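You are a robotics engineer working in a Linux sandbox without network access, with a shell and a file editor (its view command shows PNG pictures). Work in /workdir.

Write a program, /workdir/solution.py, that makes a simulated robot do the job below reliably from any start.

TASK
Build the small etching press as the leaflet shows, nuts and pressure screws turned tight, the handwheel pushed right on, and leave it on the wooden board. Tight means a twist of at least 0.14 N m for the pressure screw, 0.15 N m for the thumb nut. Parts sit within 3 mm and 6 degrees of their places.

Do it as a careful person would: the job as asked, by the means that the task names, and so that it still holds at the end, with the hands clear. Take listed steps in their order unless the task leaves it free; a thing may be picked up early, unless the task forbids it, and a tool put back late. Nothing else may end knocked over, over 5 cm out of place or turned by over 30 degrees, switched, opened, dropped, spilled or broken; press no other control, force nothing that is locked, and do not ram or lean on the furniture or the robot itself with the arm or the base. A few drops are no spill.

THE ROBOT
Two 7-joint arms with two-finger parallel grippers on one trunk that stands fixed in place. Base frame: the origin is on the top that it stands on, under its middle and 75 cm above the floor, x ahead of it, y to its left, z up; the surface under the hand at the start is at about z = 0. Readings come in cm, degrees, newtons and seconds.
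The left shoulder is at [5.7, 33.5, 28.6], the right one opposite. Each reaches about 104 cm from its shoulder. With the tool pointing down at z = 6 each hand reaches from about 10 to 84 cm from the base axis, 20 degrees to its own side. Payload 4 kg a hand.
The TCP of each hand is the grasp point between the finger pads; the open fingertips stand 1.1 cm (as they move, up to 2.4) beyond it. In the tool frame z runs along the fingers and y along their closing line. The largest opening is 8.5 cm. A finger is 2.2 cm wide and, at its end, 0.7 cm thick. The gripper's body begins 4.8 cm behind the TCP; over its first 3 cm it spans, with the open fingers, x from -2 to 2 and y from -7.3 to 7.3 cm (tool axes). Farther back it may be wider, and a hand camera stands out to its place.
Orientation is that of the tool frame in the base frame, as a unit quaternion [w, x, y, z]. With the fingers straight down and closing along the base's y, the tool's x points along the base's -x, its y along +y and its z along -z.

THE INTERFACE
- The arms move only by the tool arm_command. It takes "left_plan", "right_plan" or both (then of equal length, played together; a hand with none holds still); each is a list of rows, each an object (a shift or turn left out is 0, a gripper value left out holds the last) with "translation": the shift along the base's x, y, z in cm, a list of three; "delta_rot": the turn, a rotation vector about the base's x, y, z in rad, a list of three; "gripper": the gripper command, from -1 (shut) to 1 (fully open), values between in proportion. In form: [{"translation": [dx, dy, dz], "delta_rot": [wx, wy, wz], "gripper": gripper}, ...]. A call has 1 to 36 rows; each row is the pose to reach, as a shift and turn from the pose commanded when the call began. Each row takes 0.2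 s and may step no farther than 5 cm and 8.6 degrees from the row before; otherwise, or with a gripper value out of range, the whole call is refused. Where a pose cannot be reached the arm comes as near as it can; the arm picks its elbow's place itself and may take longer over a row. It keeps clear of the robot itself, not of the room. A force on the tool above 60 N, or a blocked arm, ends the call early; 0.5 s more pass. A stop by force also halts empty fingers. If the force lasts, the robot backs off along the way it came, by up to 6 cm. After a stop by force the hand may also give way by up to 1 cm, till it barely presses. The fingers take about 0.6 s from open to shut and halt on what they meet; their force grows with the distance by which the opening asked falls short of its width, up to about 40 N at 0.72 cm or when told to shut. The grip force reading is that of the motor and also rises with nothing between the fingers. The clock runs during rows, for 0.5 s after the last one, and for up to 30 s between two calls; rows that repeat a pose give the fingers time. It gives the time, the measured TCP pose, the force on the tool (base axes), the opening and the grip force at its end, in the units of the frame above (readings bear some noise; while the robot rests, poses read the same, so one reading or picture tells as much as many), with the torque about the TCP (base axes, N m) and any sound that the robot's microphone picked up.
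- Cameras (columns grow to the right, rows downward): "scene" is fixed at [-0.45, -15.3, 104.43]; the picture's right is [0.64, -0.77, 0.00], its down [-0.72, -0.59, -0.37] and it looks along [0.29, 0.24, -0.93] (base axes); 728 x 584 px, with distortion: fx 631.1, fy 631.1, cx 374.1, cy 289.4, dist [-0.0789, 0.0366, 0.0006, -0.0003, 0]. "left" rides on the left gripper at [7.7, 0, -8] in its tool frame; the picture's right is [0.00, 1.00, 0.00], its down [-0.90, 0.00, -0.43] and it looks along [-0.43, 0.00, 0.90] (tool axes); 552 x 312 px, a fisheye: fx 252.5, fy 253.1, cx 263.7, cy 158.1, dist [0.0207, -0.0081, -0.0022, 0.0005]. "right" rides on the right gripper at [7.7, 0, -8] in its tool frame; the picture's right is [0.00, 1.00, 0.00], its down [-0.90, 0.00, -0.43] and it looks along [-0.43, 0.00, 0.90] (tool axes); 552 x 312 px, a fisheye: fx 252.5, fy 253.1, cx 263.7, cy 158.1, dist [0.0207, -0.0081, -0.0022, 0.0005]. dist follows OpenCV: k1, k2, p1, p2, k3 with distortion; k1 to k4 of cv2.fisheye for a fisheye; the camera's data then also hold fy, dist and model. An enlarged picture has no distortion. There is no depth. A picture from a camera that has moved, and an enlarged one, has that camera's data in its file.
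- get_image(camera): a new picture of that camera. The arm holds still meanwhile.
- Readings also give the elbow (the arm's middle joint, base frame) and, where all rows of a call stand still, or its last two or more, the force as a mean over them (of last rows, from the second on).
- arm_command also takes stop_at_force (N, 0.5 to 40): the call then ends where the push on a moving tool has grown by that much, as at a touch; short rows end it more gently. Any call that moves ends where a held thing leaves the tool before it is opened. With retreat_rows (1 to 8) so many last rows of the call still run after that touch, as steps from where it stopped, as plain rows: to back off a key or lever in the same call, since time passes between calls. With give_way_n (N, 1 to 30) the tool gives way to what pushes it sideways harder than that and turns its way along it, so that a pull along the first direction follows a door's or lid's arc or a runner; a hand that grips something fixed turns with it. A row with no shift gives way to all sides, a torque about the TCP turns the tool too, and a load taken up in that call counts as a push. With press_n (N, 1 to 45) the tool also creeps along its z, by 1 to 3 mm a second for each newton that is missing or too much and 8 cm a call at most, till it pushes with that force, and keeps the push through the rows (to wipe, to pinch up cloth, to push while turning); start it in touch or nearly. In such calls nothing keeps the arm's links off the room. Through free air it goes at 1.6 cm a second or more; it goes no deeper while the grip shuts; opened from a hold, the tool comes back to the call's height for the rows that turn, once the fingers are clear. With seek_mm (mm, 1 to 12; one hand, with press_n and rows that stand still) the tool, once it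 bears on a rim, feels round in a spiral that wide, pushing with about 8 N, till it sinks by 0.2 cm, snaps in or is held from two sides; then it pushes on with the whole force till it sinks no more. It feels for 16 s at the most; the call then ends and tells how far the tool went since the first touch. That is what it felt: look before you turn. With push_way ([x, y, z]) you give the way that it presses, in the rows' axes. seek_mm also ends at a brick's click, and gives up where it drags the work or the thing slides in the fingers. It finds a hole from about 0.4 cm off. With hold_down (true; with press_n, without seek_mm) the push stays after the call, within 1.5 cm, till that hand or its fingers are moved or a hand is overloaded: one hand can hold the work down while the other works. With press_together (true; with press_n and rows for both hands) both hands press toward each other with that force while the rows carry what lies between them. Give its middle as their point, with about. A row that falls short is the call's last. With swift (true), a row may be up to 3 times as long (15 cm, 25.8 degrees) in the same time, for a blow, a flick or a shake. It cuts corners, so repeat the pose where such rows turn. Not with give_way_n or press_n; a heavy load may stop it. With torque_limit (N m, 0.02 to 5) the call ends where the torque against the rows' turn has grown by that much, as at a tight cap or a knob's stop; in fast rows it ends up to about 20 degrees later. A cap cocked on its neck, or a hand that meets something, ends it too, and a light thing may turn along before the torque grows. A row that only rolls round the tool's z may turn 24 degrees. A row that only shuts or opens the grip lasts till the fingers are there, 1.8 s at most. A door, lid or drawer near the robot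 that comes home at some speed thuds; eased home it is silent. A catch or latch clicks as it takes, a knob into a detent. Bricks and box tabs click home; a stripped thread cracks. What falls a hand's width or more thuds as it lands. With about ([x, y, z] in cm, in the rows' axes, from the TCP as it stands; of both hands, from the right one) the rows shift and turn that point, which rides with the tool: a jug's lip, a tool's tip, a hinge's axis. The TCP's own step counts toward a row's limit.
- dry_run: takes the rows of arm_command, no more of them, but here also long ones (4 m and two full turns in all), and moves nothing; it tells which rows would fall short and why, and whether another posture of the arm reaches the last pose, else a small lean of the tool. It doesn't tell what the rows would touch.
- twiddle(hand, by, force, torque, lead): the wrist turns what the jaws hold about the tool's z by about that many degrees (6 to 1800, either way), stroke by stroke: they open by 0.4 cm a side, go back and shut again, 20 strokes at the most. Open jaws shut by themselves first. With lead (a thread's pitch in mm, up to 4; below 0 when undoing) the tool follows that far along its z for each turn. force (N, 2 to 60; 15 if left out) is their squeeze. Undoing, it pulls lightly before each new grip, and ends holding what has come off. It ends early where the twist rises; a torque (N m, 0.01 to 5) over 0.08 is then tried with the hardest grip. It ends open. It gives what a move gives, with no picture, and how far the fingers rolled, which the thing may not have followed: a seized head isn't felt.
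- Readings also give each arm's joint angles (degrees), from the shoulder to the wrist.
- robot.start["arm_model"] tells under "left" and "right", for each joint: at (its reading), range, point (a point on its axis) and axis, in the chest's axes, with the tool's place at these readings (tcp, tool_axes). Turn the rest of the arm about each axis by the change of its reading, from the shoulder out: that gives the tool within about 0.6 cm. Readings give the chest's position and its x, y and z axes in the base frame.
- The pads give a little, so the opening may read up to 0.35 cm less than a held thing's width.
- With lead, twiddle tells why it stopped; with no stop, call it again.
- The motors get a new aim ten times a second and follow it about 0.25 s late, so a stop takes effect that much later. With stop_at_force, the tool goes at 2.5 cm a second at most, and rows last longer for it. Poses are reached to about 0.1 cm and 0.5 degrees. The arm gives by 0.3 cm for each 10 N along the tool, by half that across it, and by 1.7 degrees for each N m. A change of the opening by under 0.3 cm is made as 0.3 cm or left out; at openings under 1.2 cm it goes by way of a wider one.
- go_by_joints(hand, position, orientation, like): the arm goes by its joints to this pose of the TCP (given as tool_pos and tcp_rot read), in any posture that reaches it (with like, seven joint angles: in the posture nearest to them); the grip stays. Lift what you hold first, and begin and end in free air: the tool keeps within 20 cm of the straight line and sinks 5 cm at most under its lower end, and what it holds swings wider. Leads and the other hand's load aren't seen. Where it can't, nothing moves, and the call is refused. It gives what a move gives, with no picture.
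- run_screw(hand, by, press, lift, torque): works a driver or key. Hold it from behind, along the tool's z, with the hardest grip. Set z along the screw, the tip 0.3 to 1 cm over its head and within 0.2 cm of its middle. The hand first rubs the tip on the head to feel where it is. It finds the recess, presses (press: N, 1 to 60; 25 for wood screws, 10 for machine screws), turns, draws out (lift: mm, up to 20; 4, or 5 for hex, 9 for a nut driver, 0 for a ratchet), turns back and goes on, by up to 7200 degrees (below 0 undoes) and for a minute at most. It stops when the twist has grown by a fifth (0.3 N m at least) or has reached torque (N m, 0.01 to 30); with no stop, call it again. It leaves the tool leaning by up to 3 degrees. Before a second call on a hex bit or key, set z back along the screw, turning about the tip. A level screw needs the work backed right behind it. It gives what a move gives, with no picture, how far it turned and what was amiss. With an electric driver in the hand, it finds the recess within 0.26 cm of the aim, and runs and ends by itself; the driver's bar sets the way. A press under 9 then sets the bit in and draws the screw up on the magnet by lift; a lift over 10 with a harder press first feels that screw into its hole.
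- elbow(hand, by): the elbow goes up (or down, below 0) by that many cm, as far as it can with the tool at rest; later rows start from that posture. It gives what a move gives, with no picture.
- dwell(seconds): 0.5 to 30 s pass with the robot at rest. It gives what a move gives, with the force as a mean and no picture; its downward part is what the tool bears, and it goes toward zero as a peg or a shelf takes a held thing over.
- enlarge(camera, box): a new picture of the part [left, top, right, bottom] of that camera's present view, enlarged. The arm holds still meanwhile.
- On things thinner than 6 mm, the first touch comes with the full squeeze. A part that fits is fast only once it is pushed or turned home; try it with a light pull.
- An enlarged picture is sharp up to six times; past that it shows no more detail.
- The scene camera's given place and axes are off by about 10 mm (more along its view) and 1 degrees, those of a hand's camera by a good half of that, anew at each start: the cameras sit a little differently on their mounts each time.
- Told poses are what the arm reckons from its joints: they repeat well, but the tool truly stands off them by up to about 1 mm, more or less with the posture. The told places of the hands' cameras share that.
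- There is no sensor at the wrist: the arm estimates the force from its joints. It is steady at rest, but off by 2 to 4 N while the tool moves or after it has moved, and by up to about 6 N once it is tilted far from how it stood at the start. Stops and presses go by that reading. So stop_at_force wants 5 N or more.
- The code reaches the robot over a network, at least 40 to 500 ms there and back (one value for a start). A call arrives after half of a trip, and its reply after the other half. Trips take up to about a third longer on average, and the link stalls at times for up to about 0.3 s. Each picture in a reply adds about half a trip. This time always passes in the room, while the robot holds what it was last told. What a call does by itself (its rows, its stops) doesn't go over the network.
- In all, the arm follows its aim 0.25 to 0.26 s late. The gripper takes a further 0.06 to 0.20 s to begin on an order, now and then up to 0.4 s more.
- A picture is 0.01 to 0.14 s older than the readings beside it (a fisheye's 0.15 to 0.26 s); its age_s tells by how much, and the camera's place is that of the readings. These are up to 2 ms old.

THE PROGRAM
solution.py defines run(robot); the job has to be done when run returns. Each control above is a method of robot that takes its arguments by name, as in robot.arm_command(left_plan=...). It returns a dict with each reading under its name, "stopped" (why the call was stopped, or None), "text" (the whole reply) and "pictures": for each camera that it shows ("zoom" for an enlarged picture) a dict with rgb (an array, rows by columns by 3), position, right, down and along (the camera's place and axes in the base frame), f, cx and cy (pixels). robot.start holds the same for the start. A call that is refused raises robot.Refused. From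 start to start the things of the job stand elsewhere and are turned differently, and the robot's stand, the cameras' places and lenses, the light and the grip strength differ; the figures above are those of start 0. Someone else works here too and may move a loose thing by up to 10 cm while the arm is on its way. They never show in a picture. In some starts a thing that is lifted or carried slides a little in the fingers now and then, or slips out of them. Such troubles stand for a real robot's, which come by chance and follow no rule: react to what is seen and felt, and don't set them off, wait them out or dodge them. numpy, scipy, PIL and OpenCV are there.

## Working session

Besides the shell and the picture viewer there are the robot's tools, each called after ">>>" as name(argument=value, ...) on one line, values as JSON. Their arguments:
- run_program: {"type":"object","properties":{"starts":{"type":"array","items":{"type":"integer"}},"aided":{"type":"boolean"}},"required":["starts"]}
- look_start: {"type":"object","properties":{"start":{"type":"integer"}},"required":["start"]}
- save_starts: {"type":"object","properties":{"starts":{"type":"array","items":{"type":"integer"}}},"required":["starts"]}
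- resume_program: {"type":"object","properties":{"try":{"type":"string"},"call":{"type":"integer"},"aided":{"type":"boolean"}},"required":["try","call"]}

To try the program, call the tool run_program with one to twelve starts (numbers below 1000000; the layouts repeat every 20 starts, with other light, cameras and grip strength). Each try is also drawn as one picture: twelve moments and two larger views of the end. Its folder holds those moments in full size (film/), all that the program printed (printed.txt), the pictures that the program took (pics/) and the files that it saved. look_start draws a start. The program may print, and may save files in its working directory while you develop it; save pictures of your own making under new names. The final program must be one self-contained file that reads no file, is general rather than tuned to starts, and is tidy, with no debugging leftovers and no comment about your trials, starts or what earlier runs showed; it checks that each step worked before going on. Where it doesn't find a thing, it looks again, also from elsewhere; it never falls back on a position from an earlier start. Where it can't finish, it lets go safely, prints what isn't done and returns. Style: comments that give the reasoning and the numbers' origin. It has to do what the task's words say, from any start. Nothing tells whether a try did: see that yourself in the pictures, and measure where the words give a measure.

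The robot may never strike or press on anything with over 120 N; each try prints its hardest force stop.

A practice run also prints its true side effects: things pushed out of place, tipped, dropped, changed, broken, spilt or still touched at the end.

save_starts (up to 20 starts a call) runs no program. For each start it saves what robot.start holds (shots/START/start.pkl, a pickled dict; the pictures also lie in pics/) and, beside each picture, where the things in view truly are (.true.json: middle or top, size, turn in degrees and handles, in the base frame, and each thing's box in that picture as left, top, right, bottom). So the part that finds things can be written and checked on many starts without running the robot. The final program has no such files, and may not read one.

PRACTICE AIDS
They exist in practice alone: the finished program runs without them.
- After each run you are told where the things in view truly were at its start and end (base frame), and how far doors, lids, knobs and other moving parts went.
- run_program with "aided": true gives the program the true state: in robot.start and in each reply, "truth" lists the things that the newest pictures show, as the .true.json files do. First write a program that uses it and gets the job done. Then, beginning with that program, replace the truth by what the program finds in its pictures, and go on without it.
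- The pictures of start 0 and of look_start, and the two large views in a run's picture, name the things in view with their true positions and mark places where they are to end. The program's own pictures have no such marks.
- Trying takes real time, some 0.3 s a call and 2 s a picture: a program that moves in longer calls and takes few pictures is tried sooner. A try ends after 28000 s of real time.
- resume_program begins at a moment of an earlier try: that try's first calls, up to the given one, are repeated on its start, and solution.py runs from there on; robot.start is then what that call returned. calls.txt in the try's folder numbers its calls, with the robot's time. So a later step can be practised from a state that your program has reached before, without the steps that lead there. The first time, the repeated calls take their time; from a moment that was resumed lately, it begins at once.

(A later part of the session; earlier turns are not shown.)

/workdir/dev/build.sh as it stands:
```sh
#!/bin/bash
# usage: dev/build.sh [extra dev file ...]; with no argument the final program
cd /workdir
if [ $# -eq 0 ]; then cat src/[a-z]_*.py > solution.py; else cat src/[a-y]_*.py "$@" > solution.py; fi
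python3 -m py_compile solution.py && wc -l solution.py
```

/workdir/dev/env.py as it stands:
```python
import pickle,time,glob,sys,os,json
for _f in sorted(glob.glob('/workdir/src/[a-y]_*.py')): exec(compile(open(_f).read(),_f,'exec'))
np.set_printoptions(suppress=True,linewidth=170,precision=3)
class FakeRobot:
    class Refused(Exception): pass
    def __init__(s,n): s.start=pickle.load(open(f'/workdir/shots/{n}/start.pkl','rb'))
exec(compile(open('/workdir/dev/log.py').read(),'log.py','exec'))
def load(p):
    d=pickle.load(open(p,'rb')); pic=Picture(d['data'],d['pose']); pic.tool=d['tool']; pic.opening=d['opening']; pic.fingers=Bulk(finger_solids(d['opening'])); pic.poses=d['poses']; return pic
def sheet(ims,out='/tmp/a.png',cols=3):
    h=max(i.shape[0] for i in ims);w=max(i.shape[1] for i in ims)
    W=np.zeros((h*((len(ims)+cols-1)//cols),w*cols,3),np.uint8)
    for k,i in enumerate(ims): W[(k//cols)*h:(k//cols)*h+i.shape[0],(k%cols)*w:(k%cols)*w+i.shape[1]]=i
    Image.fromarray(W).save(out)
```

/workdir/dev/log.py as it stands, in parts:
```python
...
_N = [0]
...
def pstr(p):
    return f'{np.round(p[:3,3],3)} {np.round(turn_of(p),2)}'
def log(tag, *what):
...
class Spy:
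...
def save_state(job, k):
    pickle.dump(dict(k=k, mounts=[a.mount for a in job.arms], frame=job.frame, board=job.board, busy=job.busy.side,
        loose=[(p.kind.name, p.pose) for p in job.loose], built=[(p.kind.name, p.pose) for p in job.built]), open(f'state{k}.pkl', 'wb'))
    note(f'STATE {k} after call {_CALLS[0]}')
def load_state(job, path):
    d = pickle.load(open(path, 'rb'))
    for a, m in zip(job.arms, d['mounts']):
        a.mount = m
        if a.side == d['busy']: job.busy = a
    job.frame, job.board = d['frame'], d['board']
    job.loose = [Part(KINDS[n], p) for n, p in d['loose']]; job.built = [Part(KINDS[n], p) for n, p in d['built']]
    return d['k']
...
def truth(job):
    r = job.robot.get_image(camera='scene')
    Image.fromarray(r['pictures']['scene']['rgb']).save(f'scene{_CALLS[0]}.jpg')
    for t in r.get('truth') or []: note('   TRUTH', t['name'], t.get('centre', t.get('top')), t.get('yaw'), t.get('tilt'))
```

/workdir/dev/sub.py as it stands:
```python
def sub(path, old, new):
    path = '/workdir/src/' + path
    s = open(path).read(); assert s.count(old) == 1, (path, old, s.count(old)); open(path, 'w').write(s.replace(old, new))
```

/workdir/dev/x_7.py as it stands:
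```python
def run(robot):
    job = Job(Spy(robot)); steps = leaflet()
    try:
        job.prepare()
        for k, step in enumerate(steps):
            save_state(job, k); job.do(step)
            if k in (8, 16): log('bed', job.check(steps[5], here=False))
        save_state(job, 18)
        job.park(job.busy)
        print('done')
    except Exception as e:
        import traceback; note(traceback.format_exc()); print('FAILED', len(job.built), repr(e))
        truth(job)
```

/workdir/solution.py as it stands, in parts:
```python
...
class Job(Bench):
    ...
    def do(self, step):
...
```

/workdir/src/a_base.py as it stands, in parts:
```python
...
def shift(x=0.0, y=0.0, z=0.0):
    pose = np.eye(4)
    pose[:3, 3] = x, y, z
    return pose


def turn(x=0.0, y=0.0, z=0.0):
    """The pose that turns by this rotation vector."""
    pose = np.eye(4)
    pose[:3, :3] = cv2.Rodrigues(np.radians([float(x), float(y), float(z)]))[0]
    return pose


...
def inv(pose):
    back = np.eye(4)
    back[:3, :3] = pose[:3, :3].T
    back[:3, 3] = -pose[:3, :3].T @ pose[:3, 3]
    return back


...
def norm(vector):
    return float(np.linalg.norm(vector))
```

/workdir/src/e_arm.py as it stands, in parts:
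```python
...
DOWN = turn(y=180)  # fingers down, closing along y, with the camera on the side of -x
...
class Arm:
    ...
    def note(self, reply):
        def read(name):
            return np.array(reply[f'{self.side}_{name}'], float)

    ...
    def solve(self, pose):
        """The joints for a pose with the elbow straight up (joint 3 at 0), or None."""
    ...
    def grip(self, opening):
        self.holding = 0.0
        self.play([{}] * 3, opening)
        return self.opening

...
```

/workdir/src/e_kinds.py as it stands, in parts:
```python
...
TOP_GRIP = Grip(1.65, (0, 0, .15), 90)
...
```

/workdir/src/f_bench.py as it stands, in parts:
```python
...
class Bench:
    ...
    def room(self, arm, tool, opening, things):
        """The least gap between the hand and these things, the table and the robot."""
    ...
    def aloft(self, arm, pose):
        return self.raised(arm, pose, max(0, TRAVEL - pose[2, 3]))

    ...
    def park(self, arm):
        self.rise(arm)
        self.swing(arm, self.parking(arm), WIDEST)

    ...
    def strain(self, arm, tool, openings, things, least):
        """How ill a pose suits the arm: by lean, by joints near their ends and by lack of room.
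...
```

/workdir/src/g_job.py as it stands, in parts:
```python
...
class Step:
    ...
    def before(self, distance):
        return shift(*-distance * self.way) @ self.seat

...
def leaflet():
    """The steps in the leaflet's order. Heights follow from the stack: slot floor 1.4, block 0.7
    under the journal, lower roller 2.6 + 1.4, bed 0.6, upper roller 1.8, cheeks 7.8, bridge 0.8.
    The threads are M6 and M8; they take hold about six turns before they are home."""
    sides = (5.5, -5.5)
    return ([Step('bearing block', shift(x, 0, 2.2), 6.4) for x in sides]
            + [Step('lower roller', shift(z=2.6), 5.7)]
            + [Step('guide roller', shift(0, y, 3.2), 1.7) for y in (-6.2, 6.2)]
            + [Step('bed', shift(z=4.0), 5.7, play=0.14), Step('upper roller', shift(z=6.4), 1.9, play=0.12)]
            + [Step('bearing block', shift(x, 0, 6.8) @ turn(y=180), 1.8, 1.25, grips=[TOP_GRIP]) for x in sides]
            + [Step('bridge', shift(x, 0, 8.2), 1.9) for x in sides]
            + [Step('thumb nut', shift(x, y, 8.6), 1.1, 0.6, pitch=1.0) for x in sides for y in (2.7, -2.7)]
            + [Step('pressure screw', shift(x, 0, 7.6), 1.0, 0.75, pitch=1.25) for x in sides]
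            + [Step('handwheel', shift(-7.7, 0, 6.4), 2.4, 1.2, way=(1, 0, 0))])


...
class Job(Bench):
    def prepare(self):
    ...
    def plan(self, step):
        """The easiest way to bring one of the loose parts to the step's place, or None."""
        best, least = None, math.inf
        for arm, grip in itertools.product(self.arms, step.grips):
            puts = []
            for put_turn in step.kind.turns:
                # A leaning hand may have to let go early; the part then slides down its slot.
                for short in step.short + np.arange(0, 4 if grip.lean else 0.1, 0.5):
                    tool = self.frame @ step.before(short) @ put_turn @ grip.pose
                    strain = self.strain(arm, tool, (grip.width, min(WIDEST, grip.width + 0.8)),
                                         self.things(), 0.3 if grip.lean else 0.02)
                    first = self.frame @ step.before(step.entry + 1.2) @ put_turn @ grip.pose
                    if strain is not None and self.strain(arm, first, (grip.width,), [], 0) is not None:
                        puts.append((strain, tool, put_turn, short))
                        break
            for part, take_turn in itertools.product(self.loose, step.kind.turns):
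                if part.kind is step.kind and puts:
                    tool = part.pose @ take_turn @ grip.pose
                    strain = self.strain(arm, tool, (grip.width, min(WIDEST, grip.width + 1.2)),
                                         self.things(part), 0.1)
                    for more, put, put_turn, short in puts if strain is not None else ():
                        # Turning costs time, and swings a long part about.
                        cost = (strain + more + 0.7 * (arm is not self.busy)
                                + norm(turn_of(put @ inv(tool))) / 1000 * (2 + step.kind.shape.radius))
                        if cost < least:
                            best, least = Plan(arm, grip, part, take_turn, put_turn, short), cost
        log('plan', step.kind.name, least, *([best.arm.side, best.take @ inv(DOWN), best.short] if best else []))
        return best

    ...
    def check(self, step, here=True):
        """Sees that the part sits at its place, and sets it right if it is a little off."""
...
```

```bash
cd /workdir && python3 - <<'EOF'
exec(open('dev/sub.py').read())
sub('g_job.py', "1.8, 1.25, grips=[TOP_GRIP]", "1.8, 1.3, grips=[TOP_GRIP]")
EOF
cat > /tmp/t4.py <<'EOF'
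exec(open('/workdir/dev/env.py').read())
os.chdir('/tmp')
job = Job(FakeRobot(0)); load_state(job, '/tmp/state0.pkl')
os.remove('log.txt')
steps=leaflet()
for s in steps:
    t=time.time(); p=job.plan(s); note(time.time()-t); job.loose.remove(p.part); job.built.append(s.part); job.busy=p.arm
EOF
python3 /tmp/t4.py; cat /tmp/log.txt; python3 -c "
import json;d=json.load(open('/workdir/shots/1/pics/000_scene.true.json'));print(json.dumps(d)[:1500])"; ls /workdir/shots/1 /workdir/shots/1/pics
```

```text
[0|0s] plan bearing block 1.966 right [22.837 25.665  3.592] [ -0.     0.04 -90.1 ] 0.000
1.1856753826141357
[0|0s] plan bearing block 1.981 right [29.847 25.641  3.59 ] [ -0.09   0.04 -90.29] 0.000
1.3064055442810059
[0|0s] plan lower roller 1.074 right [26.861 33.17   4.383] [  0.16   0.01 179.76] 0.000
1.3955192565917969
[0|0s] plan guide roller 2.451 left [26.879 45.488  4.214] [  0.01  15.68 179.24] 0.000
1.725205421447754
[0|0s] plan guide roller 3.386 right [26.889 39.862  4.212] [ 9.99  0.01 -0.19] 0.000
1.2537987232208252
[0|0s] plan bed 0.715 left [41.272 26.36   5.106] [ -0.18  -0.02 179.72] 0.000
0.20964813232421875
[0|0s] plan upper roller 0.386 left [ 28.853 -10.846   4.705] [ -0.14   0.05 179.99] 0.000
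1.12054443359375
[0|0s] plan bearing block 1.661 left [22.874 -3.385  4.292] [ 0.07  0.03 89.66] 1.300
0.18707585334777832
[0|0s] plan bearing block 1.665 left [29.794 -3.389  4.293] [ 0.02  0.11 90.19] 1.300
0.12098145484924316
[0|0s] plan bridge 1.500 left [ 45.036 -18.519   3.208] [ -0.   -0.  179.9] 0.000
0.18207764625549316
[0|0s] plan bridge 1.524 left [44.982 -7.37   3.203] [ -0.11   0.01 179.89] 0.000
0.12157297134399414
[0|0s] plan thumb nut 0.884 left [ 40.042 -15.593   3.68 ] [ 0.01 -0.01 75.03] 0.600
1.4489083290100098
[0|0s] plan thumb nut 0.915 left [ 40.035 -21.193   3.68 ] [ -0.    -0.01 105.18] 0.600
1.1847097873687744
[0|0s] plan thumb nut 0.993 left [37.903 -2.519  3.68 ] [-0.01 -0.02 75.08] 0.600
1.002497673034668
[0|0s] plan thumb nut 0.916 left [ 39.992 -10.032   3.681] [ -0.04  -0.   104.88] 0.600
0.6869461536407471
[0|0s] plan pressure screw 0.534 left [ 31.823 -23.891   6.777] [-0.02 -0.05 75.24] 0.750
0.8265538215637207
[0|0s] plan pressure screw 0.026 left [ 31.831 -17.892   6.777] [  -0.01    0.01 -168.63] 0.750
0.5869054794311523
[0|0s] plan handwheel 1.662 left [ 23.431 -20.882   5.589] [  -0.37   -0.06 -179.51] 1.200
0.777001142501831
{"time_s": 0.0, "things": [{"name": "small press frame", "centre": [26.8, 1.1, 5.8], "size": [18.0, 13.2, 9.7], "yaw": -90.0, "tilt": 0, "foot_top_z": [0.9, 10.6], "box": [300, 242, 405, 331]}, {"name": "wooden board", "top": [27.8, 1.1, 0.0], "size": [82.0, 30.0], "yaw": -90.0}, {"name": "bearing block", "centre": [17.8, 15.6, 1.7], "size": [3.2, 1.6, 1.6], "yaw": -90.0, "tilt": 0, "foot_top_z": [0.9, 2.5], "box": [278, 343, 298, 357]}, {"name": "bearing block", "centre": [17.8, -13.4, 1.7], "size": [3.2, 1.6, 1.6], "yaw": 90.0, "tilt": 180, "foot_top_z": [0.9, 2.5], "box": [427, 307, 446, 320]}, {"name": "guide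 roller", "centre": [21.8, 30.1, 2.4], "size": [1.6, 1.6, 12.0], "yaw": -90.0, "tilt": 90, "foot_top_z": [1.5, 3.3], "box": [200, 317, 218, 379]}, {"name": "bearing block", "centre": [24.8, 15.6, 1.7], "size": [3.2, 1.6, 1.6], "yaw": -90.0, "tilt": 0, "foot_top_z": [0.9, 2.5], "box": [271, 308, 290, 321]}, {"name": "bearing block", "centre": [24.8, -13.4, 1.7], "size": [3.2, 1.6, 1.6], "yaw": 90.0, "tilt": 180, "foot_top_z": [0.9, 2.5], "box": [418, 273, 437, 286]}, {"name": "guide roller", "centre": [21.8, 35.1, 2.4], "size": [1.6, 1.6, 12.0], "yaw": -90.0, "tilt": 90, "foot_top_z": [1.5, 3.3], "box": [175, 323, 192, 385]}, {"name": "lower roller", "centre": [21.8, 23.1, 3.0], "size": [2.8, 2.8, 12.8], "yaw": -90.0, "tilt": 90, "foot_top_z": [1.6, 4.4], "box": [232, 305, 256, 372]}, {"name": "upper roller", "centre": [22.6, -20.9, 3.4], "size": [3.6, 3.6, 16.0], "yaw
/workdir/shots/1:
pics
start.pkl

/workdir/shots/1/pics:
000_left.json
000_left.png
000_left.true.json
000_right.json
000_right.png
000_right.true.json
000_scene.json
000_scene.png
000_scene.true.json
```

```bash
cd /workdir && cat > dev/t_plan.py <<'EOF'
exec(open('/workdir/dev/env.py').read())
os.chdir('/tmp')
def things(n):
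    return json.load(open(f'/workdir/shots/{n}/pics/000_scene.true.json'))['things']
def truth_job(n):
    job = Job(FakeRobot(n)); load_state(job, '/tmp/state0.pkl')
    th = things(n)
    b = [t for t in th if t['name']=='wooden board']
    c = np.array(b[0]['top'][:2]) if b else np.array([32.8,-3.9])
    d = shift(*(c - (32.8, 11.1)), 0)
    job.frame = d @ job.frame; job.board = d @ job.board
    for p in job.loose: p.pose = d @ p.pose
    for name in ('thumb nut', 'bearing block'):
        mine = [p for p in job.loose if p.kind.name == name]
        true = [t for t in th if t['name'] == name]
        odd = [t for t in true if min(norm(p.pose[:2,3]-t['centre'][:2]) for p in mine) > 1]
        left = [p for p in mine if true and min(norm(p.pose[:2,3]-t['centre'][:2]) for t in true) > 1]
        for t, p in zip(odd, left):
            p.pose = shift(*t['centre'][:2], p.pose[2,3]) @ turn(z=t['yaw']+90) @ (turn(y=180) if t['tilt']>90 else np.eye(4))
    return job
if __name__ == '__main__':
  for n in map(int, sys.argv[1:]):
    job = truth_job(n); out = []
    for s in leaflet():
        p = job.plan(s)
        if p is None: out.append('NONE:' + s.kind.name); job.built.append(s.part); continue
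        out.append(p.arm.side[0] + (f'{p.short:.1f}' if p.short != s.short else '') + (f'/{p.grip.lean}' if p.grip.lean else ''))
        job.loose.remove(p.part); job.built.append(s.part); job.busy = p.arm
    print(n, job.frame[:2,3], *out, flush=True)
EOF
(python3 dev/t_plan.py 1 2 3 4 5 6 7 8 9 10 > /tmp/p1.txt 2>&1 &  python3 dev/t_plan.py 11 12 13 14 15 16 17 18 19 > /tmp/p2.txt 2>&1; wait); cat /tmp/p1.txt /tmp/p2.txt
```

```text
1 [26.814  1.11 ] r r r r r r l l l l r r r r r l l l
2 [26.814  1.11 ] r r r r r r l l l l r r r r r l l l
3 [31.814  1.11 ] r r r r r r l l l l r r r r r l r l
4 [31.814 -3.89 ] r r r r r r l l l l r r r r r r r l
5 [31.814  6.11 ] r r r r r r r r r r r r r r r r r l
6 [31.814  6.11 ] r r r r r r r r r r r r r r r r r l
7 [31.814 11.11 ] r r r l r l l l l l l l l l l l l l
8 [31.814  6.11 ] r r r r r r r r r r r r r NONE:thumb nut NONE:thumb nut r r l
9 [26.814 16.11 ] r NONE:bearing block r l r l l l r r r r r NONE:thumb nut NONE:thumb nut r r r
10 [31.814 16.11 ] r r r l l l l l l l l l l l l l l r
11 [31.814  6.11 ] r r r r r r r r r r r r r r r r r l
12 [31.814  1.11 ] r r r r r r l l l l r r r r r l r l
13 [31.814  1.11 ] r r r r r r l l l l r r r r r l r l
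14 [31.814 -3.89 ] r r r r r r l l l l r r r r r r r l
15 [31.814  6.11 ] r r r r r r r r r r r r r r r r r l
16 [31.814  6.11 ] r r r r r r r r r r r r r r r r r l
17 [31.814  6.11 ] r r r r r r r r r r r r r r r r r l
18 [31.814  6.11 ] r r r r r r r r r r r r r r r r r l
19 [31.814  6.11 ] r r r r r r r r r r r r r r r r r l
```

```bash
cd /workdir && python3 - <<'EOF'
import json
for n in range(20):
    th=json.load(open(f'/workdir/shots/{n}/pics/000_scene.true.json'))['things']
    b=[t for t in th if t['name']=='wooden board']
    print(n, b[0]['top'] if b else None, 'nuts', [t['centre'][:2] for t in th if t['name']=='thumb nut'], 'blocks', [t['centre'][:2]+[t['yaw']] for t in th if t['name']=='bearing block'])
EOF
```

```text
0 [32.8, 11.1, 0.0] nuts [[37.9, -2.5]] blocks [[22.8, 25.6, -90.0], [22.8, -3.4, 90.0], [29.8, 25.6, -90.0], [29.8, -3.4, 90.0]]
1 [27.8, 1.1, 0.0] nuts [[33.6, -12.3]] blocks [[17.8, 15.6, -90.0], [17.8, -13.4, 90.0], [24.8, 15.6, -90.0], [24.8, -13.4, 90.0]]
2 [27.8, 1.1, 0.0] nuts [[41.1, -10.5]] blocks [[17.8, 15.6, -90.0], [17.8, -13.4, 90.0], [24.8, 15.6, -90.0], [24.8, -13.4, 90.0]]
3 [32.8, 1.1, 0.0] nuts [[40.0, -14.4]] blocks [[22.8, 15.6, -90.0], [22.8, -13.4, 90.0], [34.3, -13.6, 180.0], [29.8, -13.4, 90.0]]
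4 [32.8, -3.9, 0.0] nuts [[47.0, -16.1]] blocks [[22.8, 10.6, -90.0], [22.8, -18.4, 90.0], [29.8, 10.6, -90.0], [29.8, -18.4, 90.0]]
5 [32.8, 6.1, 0.0] nuts [[42.5, -5.1]] blocks [[22.8, 20.6, -90.0], [22.8, -8.4, 90.0], [29.8, 20.6, -90.0], [29.8, -8.4, 90.0]]
6 [32.8, 6.1, 0.0] nuts [[40.5, -5.6]] blocks [[22.8, 20.6, -90.0], [22.8, -8.4, 90.0], [29.8, 20.6, -90.0], [29.8, -8.4, 90.0]]
7 [32.8, 11.1, 0.0] nuts [[35.1, -1.5]] blocks [[22.8, 25.6, -90.0], [22.8, -3.4, 90.0], [29.8, 25.6, -90.0], [29.8, -3.4, 90.0]]
8 [32.8, 6.1, 0.0] nuts [[36.9, -7.0]] blocks [[22.8, 20.6, -90.0], [22.8, -8.4, 90.0], [29.8, 20.6, -90.0], [29.8, -8.4, 90.0]]
9 [27.8, 16.1, 0.0] nuts [[33.6, 3.6]] blocks [[17.8, 30.6, -90.0], [17.8, 1.6, 90.0], [24.8, 30.6, -90.0], [24.8, 1.6, 90.0]]
10 [32.8, 16.1, 0.0] nuts [[41.3, 4.5]] blocks [[22.8, 30.6, -90.0], [22.8, 1.6, 90.0], [43.6, 11.4, 130.0], [29.8, 1.6, 90.0]]
11 [32.8, 6.1, 0.0] nuts [[40.0, -9.4]] blocks [[22.8, 20.6, -90.0], [22.8, -8.4, 90.0], [44.9, -3.9, -91.0], [29.8, -8.4, 90.0]]
12 [32.8, 1.1, 0.0] nuts [[40.0, -14.4]] blocks [[22.8, 15.6, -90.0], [22.8, -13.4, 90.0], [29.8, 15.6, -90.0], [29.8, -13.4, 90.0]]
13 [32.8, 1.1, 0.0] nuts [[46.7, -10.5]] blocks [[22.8, 15.6, -90.0], [22.8, -13.4, 90.0], [45.0, -5.4, -20.0], [29.8, -13.4, 90.0]]
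14 [32.8, -3.9, 0.0] nuts [[40.0, -19.4]] blocks [[22.8, 10.6, -90.0], [22.8, -18.4, 90.0], [29.8, 10.6, -90.0], [29.8, -18.4, 90.0]]
15 [32.8, 6.1, 0.0] nuts [[40.0, -9.4]] blocks [[22.8, 20.6, -90.0], [22.8, -8.4, 90.0], [29.8, 20.6, -90.0], [29.8, -8.4, 90.0]]
16 [32.8, 6.1, 0.0] nuts [[40.0, -9.4]] blocks [[22.8, 20.6, -90.0], [22.8, -8.4, 90.0], [29.8, 20.6, -90.0], [29.8, -8.4, 90.0]]
17 [32.8, 6.1, 0.0] nuts [[40.0, -9.4]] blocks [[22.8, 20.6, -90.0], [22.8, -8.4, 90.0], [29.8, 20.6, -90.0], [29.8, -8.4, 90.0]]
18 [32.8, 6.1, 0.0] nuts [[40.0, -9.4]] blocks [[22.8, 20.6, -90.0], [22.8, -8.4, 90.0], [29.8, 20.6, -90.0], [29.8, -8.4, 90.0]]
19 [32.8, 6.1, 0.0] nuts [[40.0, -9.4]] blocks [[22.8, 20.6, -90.0], [22.8, -8.4, 90.0], [29.8, 20.6, -90.0], [29.8, -8.4, 90.0]]
```

```bash
cd /workdir && sed -i "s/for t, p in zip(odd, left):/left = [min(left, key=lambda p: norm(p.pose[:2,3]-c-(5.1,-13.6)))] if name=='thumb nut' else left\n        for t, p in zip(odd, left):/" dev/t_plan.py && cat > /tmp/t5.py <<'EOF'
__name__='x'
exec(open('/workdir/dev/t_plan.py').read())
job=truth_job(9); steps=leaflet(); s=steps[0]
p=job.plan(s); job.loose.remove(p.part); job.built.append(s.part); job.busy=p.arm
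print(pstr(p.take), p.arm.side, p.grip.lean, s.seat[:3,3])
s=steps[1]
print([a.shoulder for a in job.arms])
for part in job.loose:
  if part.kind is s.kind and part.pose[2,2]>0:
    for arm in job.arms:
      for grip in s.grips:
        for t in s.kind.turns:
            tool=part.pose@t@grip.pose
            j=arm.solve(tool)
            put=job.frame@s.before(s.short)@t@grip.pose
            print(arm.side, grip.lean, pstr(tool@inv(DOWN)), j is not None, arm.solve(shift(z=3)@tool) is not None, np.round([job.room(arm,tool,o,job.things(part)) for o in (grip.width, grip.width+1.2)],2), job.aloft(arm,tool) is not None,
              'put', [job.strain(arm, job.frame@s.before(sh)@t@grip.pose,(grip.width,grip.width+.8),job.things(),.3) is not None for sh in (0,1,2,3,3.5)], job.strain(arm, job.frame@s.before(s.entry+1.2)@t@grip.pose,(grip.width,),[],0))
EOF
python3 /tmp/t5.py
```

```text
[24.847 30.641  3.59 ] [-127.58 -126.93    0.13] right 0 [5.5 0.  2.2]
[array([ 6.167, 33.519, 28.56 ]), array([  6.393, -33.371,  28.56 ])]
left 0 [17.837 30.665  3.592] [ 0.04  0.   89.9 ] False False [0.25 0.23] True put [False, False, False, False, False] 0.8023035324034993
left 0 [17.837 30.665  3.592] [ -0.     0.04 -90.1 ] False False [0.18 0.18] True put [False, False, False, False, False] 1.3835837334231513
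left -10 [17.836 30.241  3.755] [ 7.89 -7.86 89.65] False False [0.26 0.31] True put [False, False, False, False, False] 1.2265094067240212
left -10 [17.838 31.089  3.755] [ -7.86  -7.8  -89.85] False False [-0.02 -0.02] True put [False, False, False, False, False] None
left 10 [17.838 31.089  3.755] [-7.8   7.86 89.66] False False [-0.02 -0.02] True put [False, False, False, False, False] None
left 10 [17.836 30.241  3.755] [  7.86   7.89 -89.85] False False [0.19 0.19] True put [False, False, False, False, False] 2.304600065411607
left -20 [17.836 29.829  3.844] [ 15.72 -15.7   88.9 ] False False [0.27 0.32] True put [False, False, False, False, False] 1.9999999999999993
left -20 [17.839 31.501  3.845] [-15.71 -15.64 -89.1 ] False False [0.27 0.18] True put [False, False, False, False, False] None
left 20 [17.839 31.501  3.845] [-15.63  15.7   88.91] False False [0.18 0.18] True put [False, False, False, False, False] None
left 20 [17.836 29.829  3.844] [ 15.71  15.73 -89.1 ] False False [0.27 0.32] True put [False, False, False, False, False] 3.340208012684238
right 0 [17.837 30.665  3.592] [ 0.04  0.   89.9 ] False False [-2. -2.] True put [False, False, False, False, False] 1.4203450158936854
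right 0 [17.837 30.665  3.592] [ -0.     0.04 -90.1 ] True True [-2.31 -2.31] True put [False, False, False, False, False] 0.0
right -10 [17.836 30.241  3.755] [ 7.89 -7.86 89.65] True True [-0.98 -0.98] True put [False, False, False, False, False] 2.220326797050636
right -10 [17.838 31.089  3.755] [ -7.86  -7.8  -89.85] True True [-2.5 -2.5] True put [False, False, False, False, False] 1.0000000000000013
right 10 [17.838 31.089  3.755] [-7.8   7.86 89.66] False False [-2.5 -2.5] True put [False, False, False, False, False] 2.517515100347936
right 10 [17.836 30.241  3.755] [  7.86   7.89 -89.85] True True [-2.3 -2.3] True put [False, False, False, False, False] 1.0000000000000013
right -20 [17.836 29.829  3.844] [ 15.72 -15.7   88.9 ] True True [0.27 0.32] True put [False, False, False, False, False] 2.723307319826467
right -20 [17.839 31.501  3.845] [-15.71 -15.64 -89.1 ] False False [-1.75 -1.75] True put [False, False, False, False, False] 1.9999999999999993
right 20 [17.839 31.501  3.845] [-15.63  15.7   88.91] False False [-2.31 -2.31] True put [False, False, False, False, False] 3.5615624684464784
right 20 [17.836 29.829  3.844] [ 15.71  15.73 -89.1 ] True True [-2.13 -2.13] True put [False, False, False, False, False] 1.9999999999999993
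```

```bash
cd /workdir && python3 - <<'EOF'
exec(open('dev/sub.py').read())
sub('g_job.py', "0.3 if grip.lean else 0.02", "0.25 if grip.lean else 0.02")
EOF
python3 dev/t_plan.py 8 9 10 3 13 && dev/build.sh dev/log.py dev/x_7.py && cat runs/008_start0/printed.txt | head -30; ls runs
```

```text
8 [31.814  6.11 ] r r r r r r r r r r r r r r r r r l
9 [26.814 16.11 ] r r1.5/-20 r l r l l l r r r r r r r r r r
10 [31.814 16.11 ] r r r l l l l l l l l l l l l l l r
3 [31.814  1.11 ] r r r r r r l l l l r r r r r l r l
13 [31.814  1.11 ] r r r r r r l l l l r r r r r l r l
1426 solution.py
002_start0
003_start0
004_start0
005_start0
005_start1
005_start10
005_start13
005_start4
005_start9
006_start0
007_start1
007_start11
007_start3
007_start9
008_start0
009_start0
010_start0
011_start0
012_start0
013_start0
```

```bash
cd /workdir && cat > dev/x_7.py <<'EOF'
_survey = Job.survey
def _survey2(self, *a):
    _survey(self, *a)
    if self.built or _N[0] > 20: truth(self)
Job.survey = _survey2
def run(robot):
    job = Job(Spy(robot)); steps = leaflet()
    try:
        job.prepare()
        for k, step in enumerate(steps):
            save_state(job, k); job.do(step)
            if k in (8, 16): log('bed', job.check(steps[5], here=False))
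        save_state(job, 18)
        job.park(job.busy)
        print('done')
    except Exception as e:
        import traceback; note(traceback.format_exc()); print('FAILED', len(job.built), repr(e))
        truth(job)
EOF
dev/build.sh dev/log.py dev/x_7.py
```

```text
1431 solution.py
```

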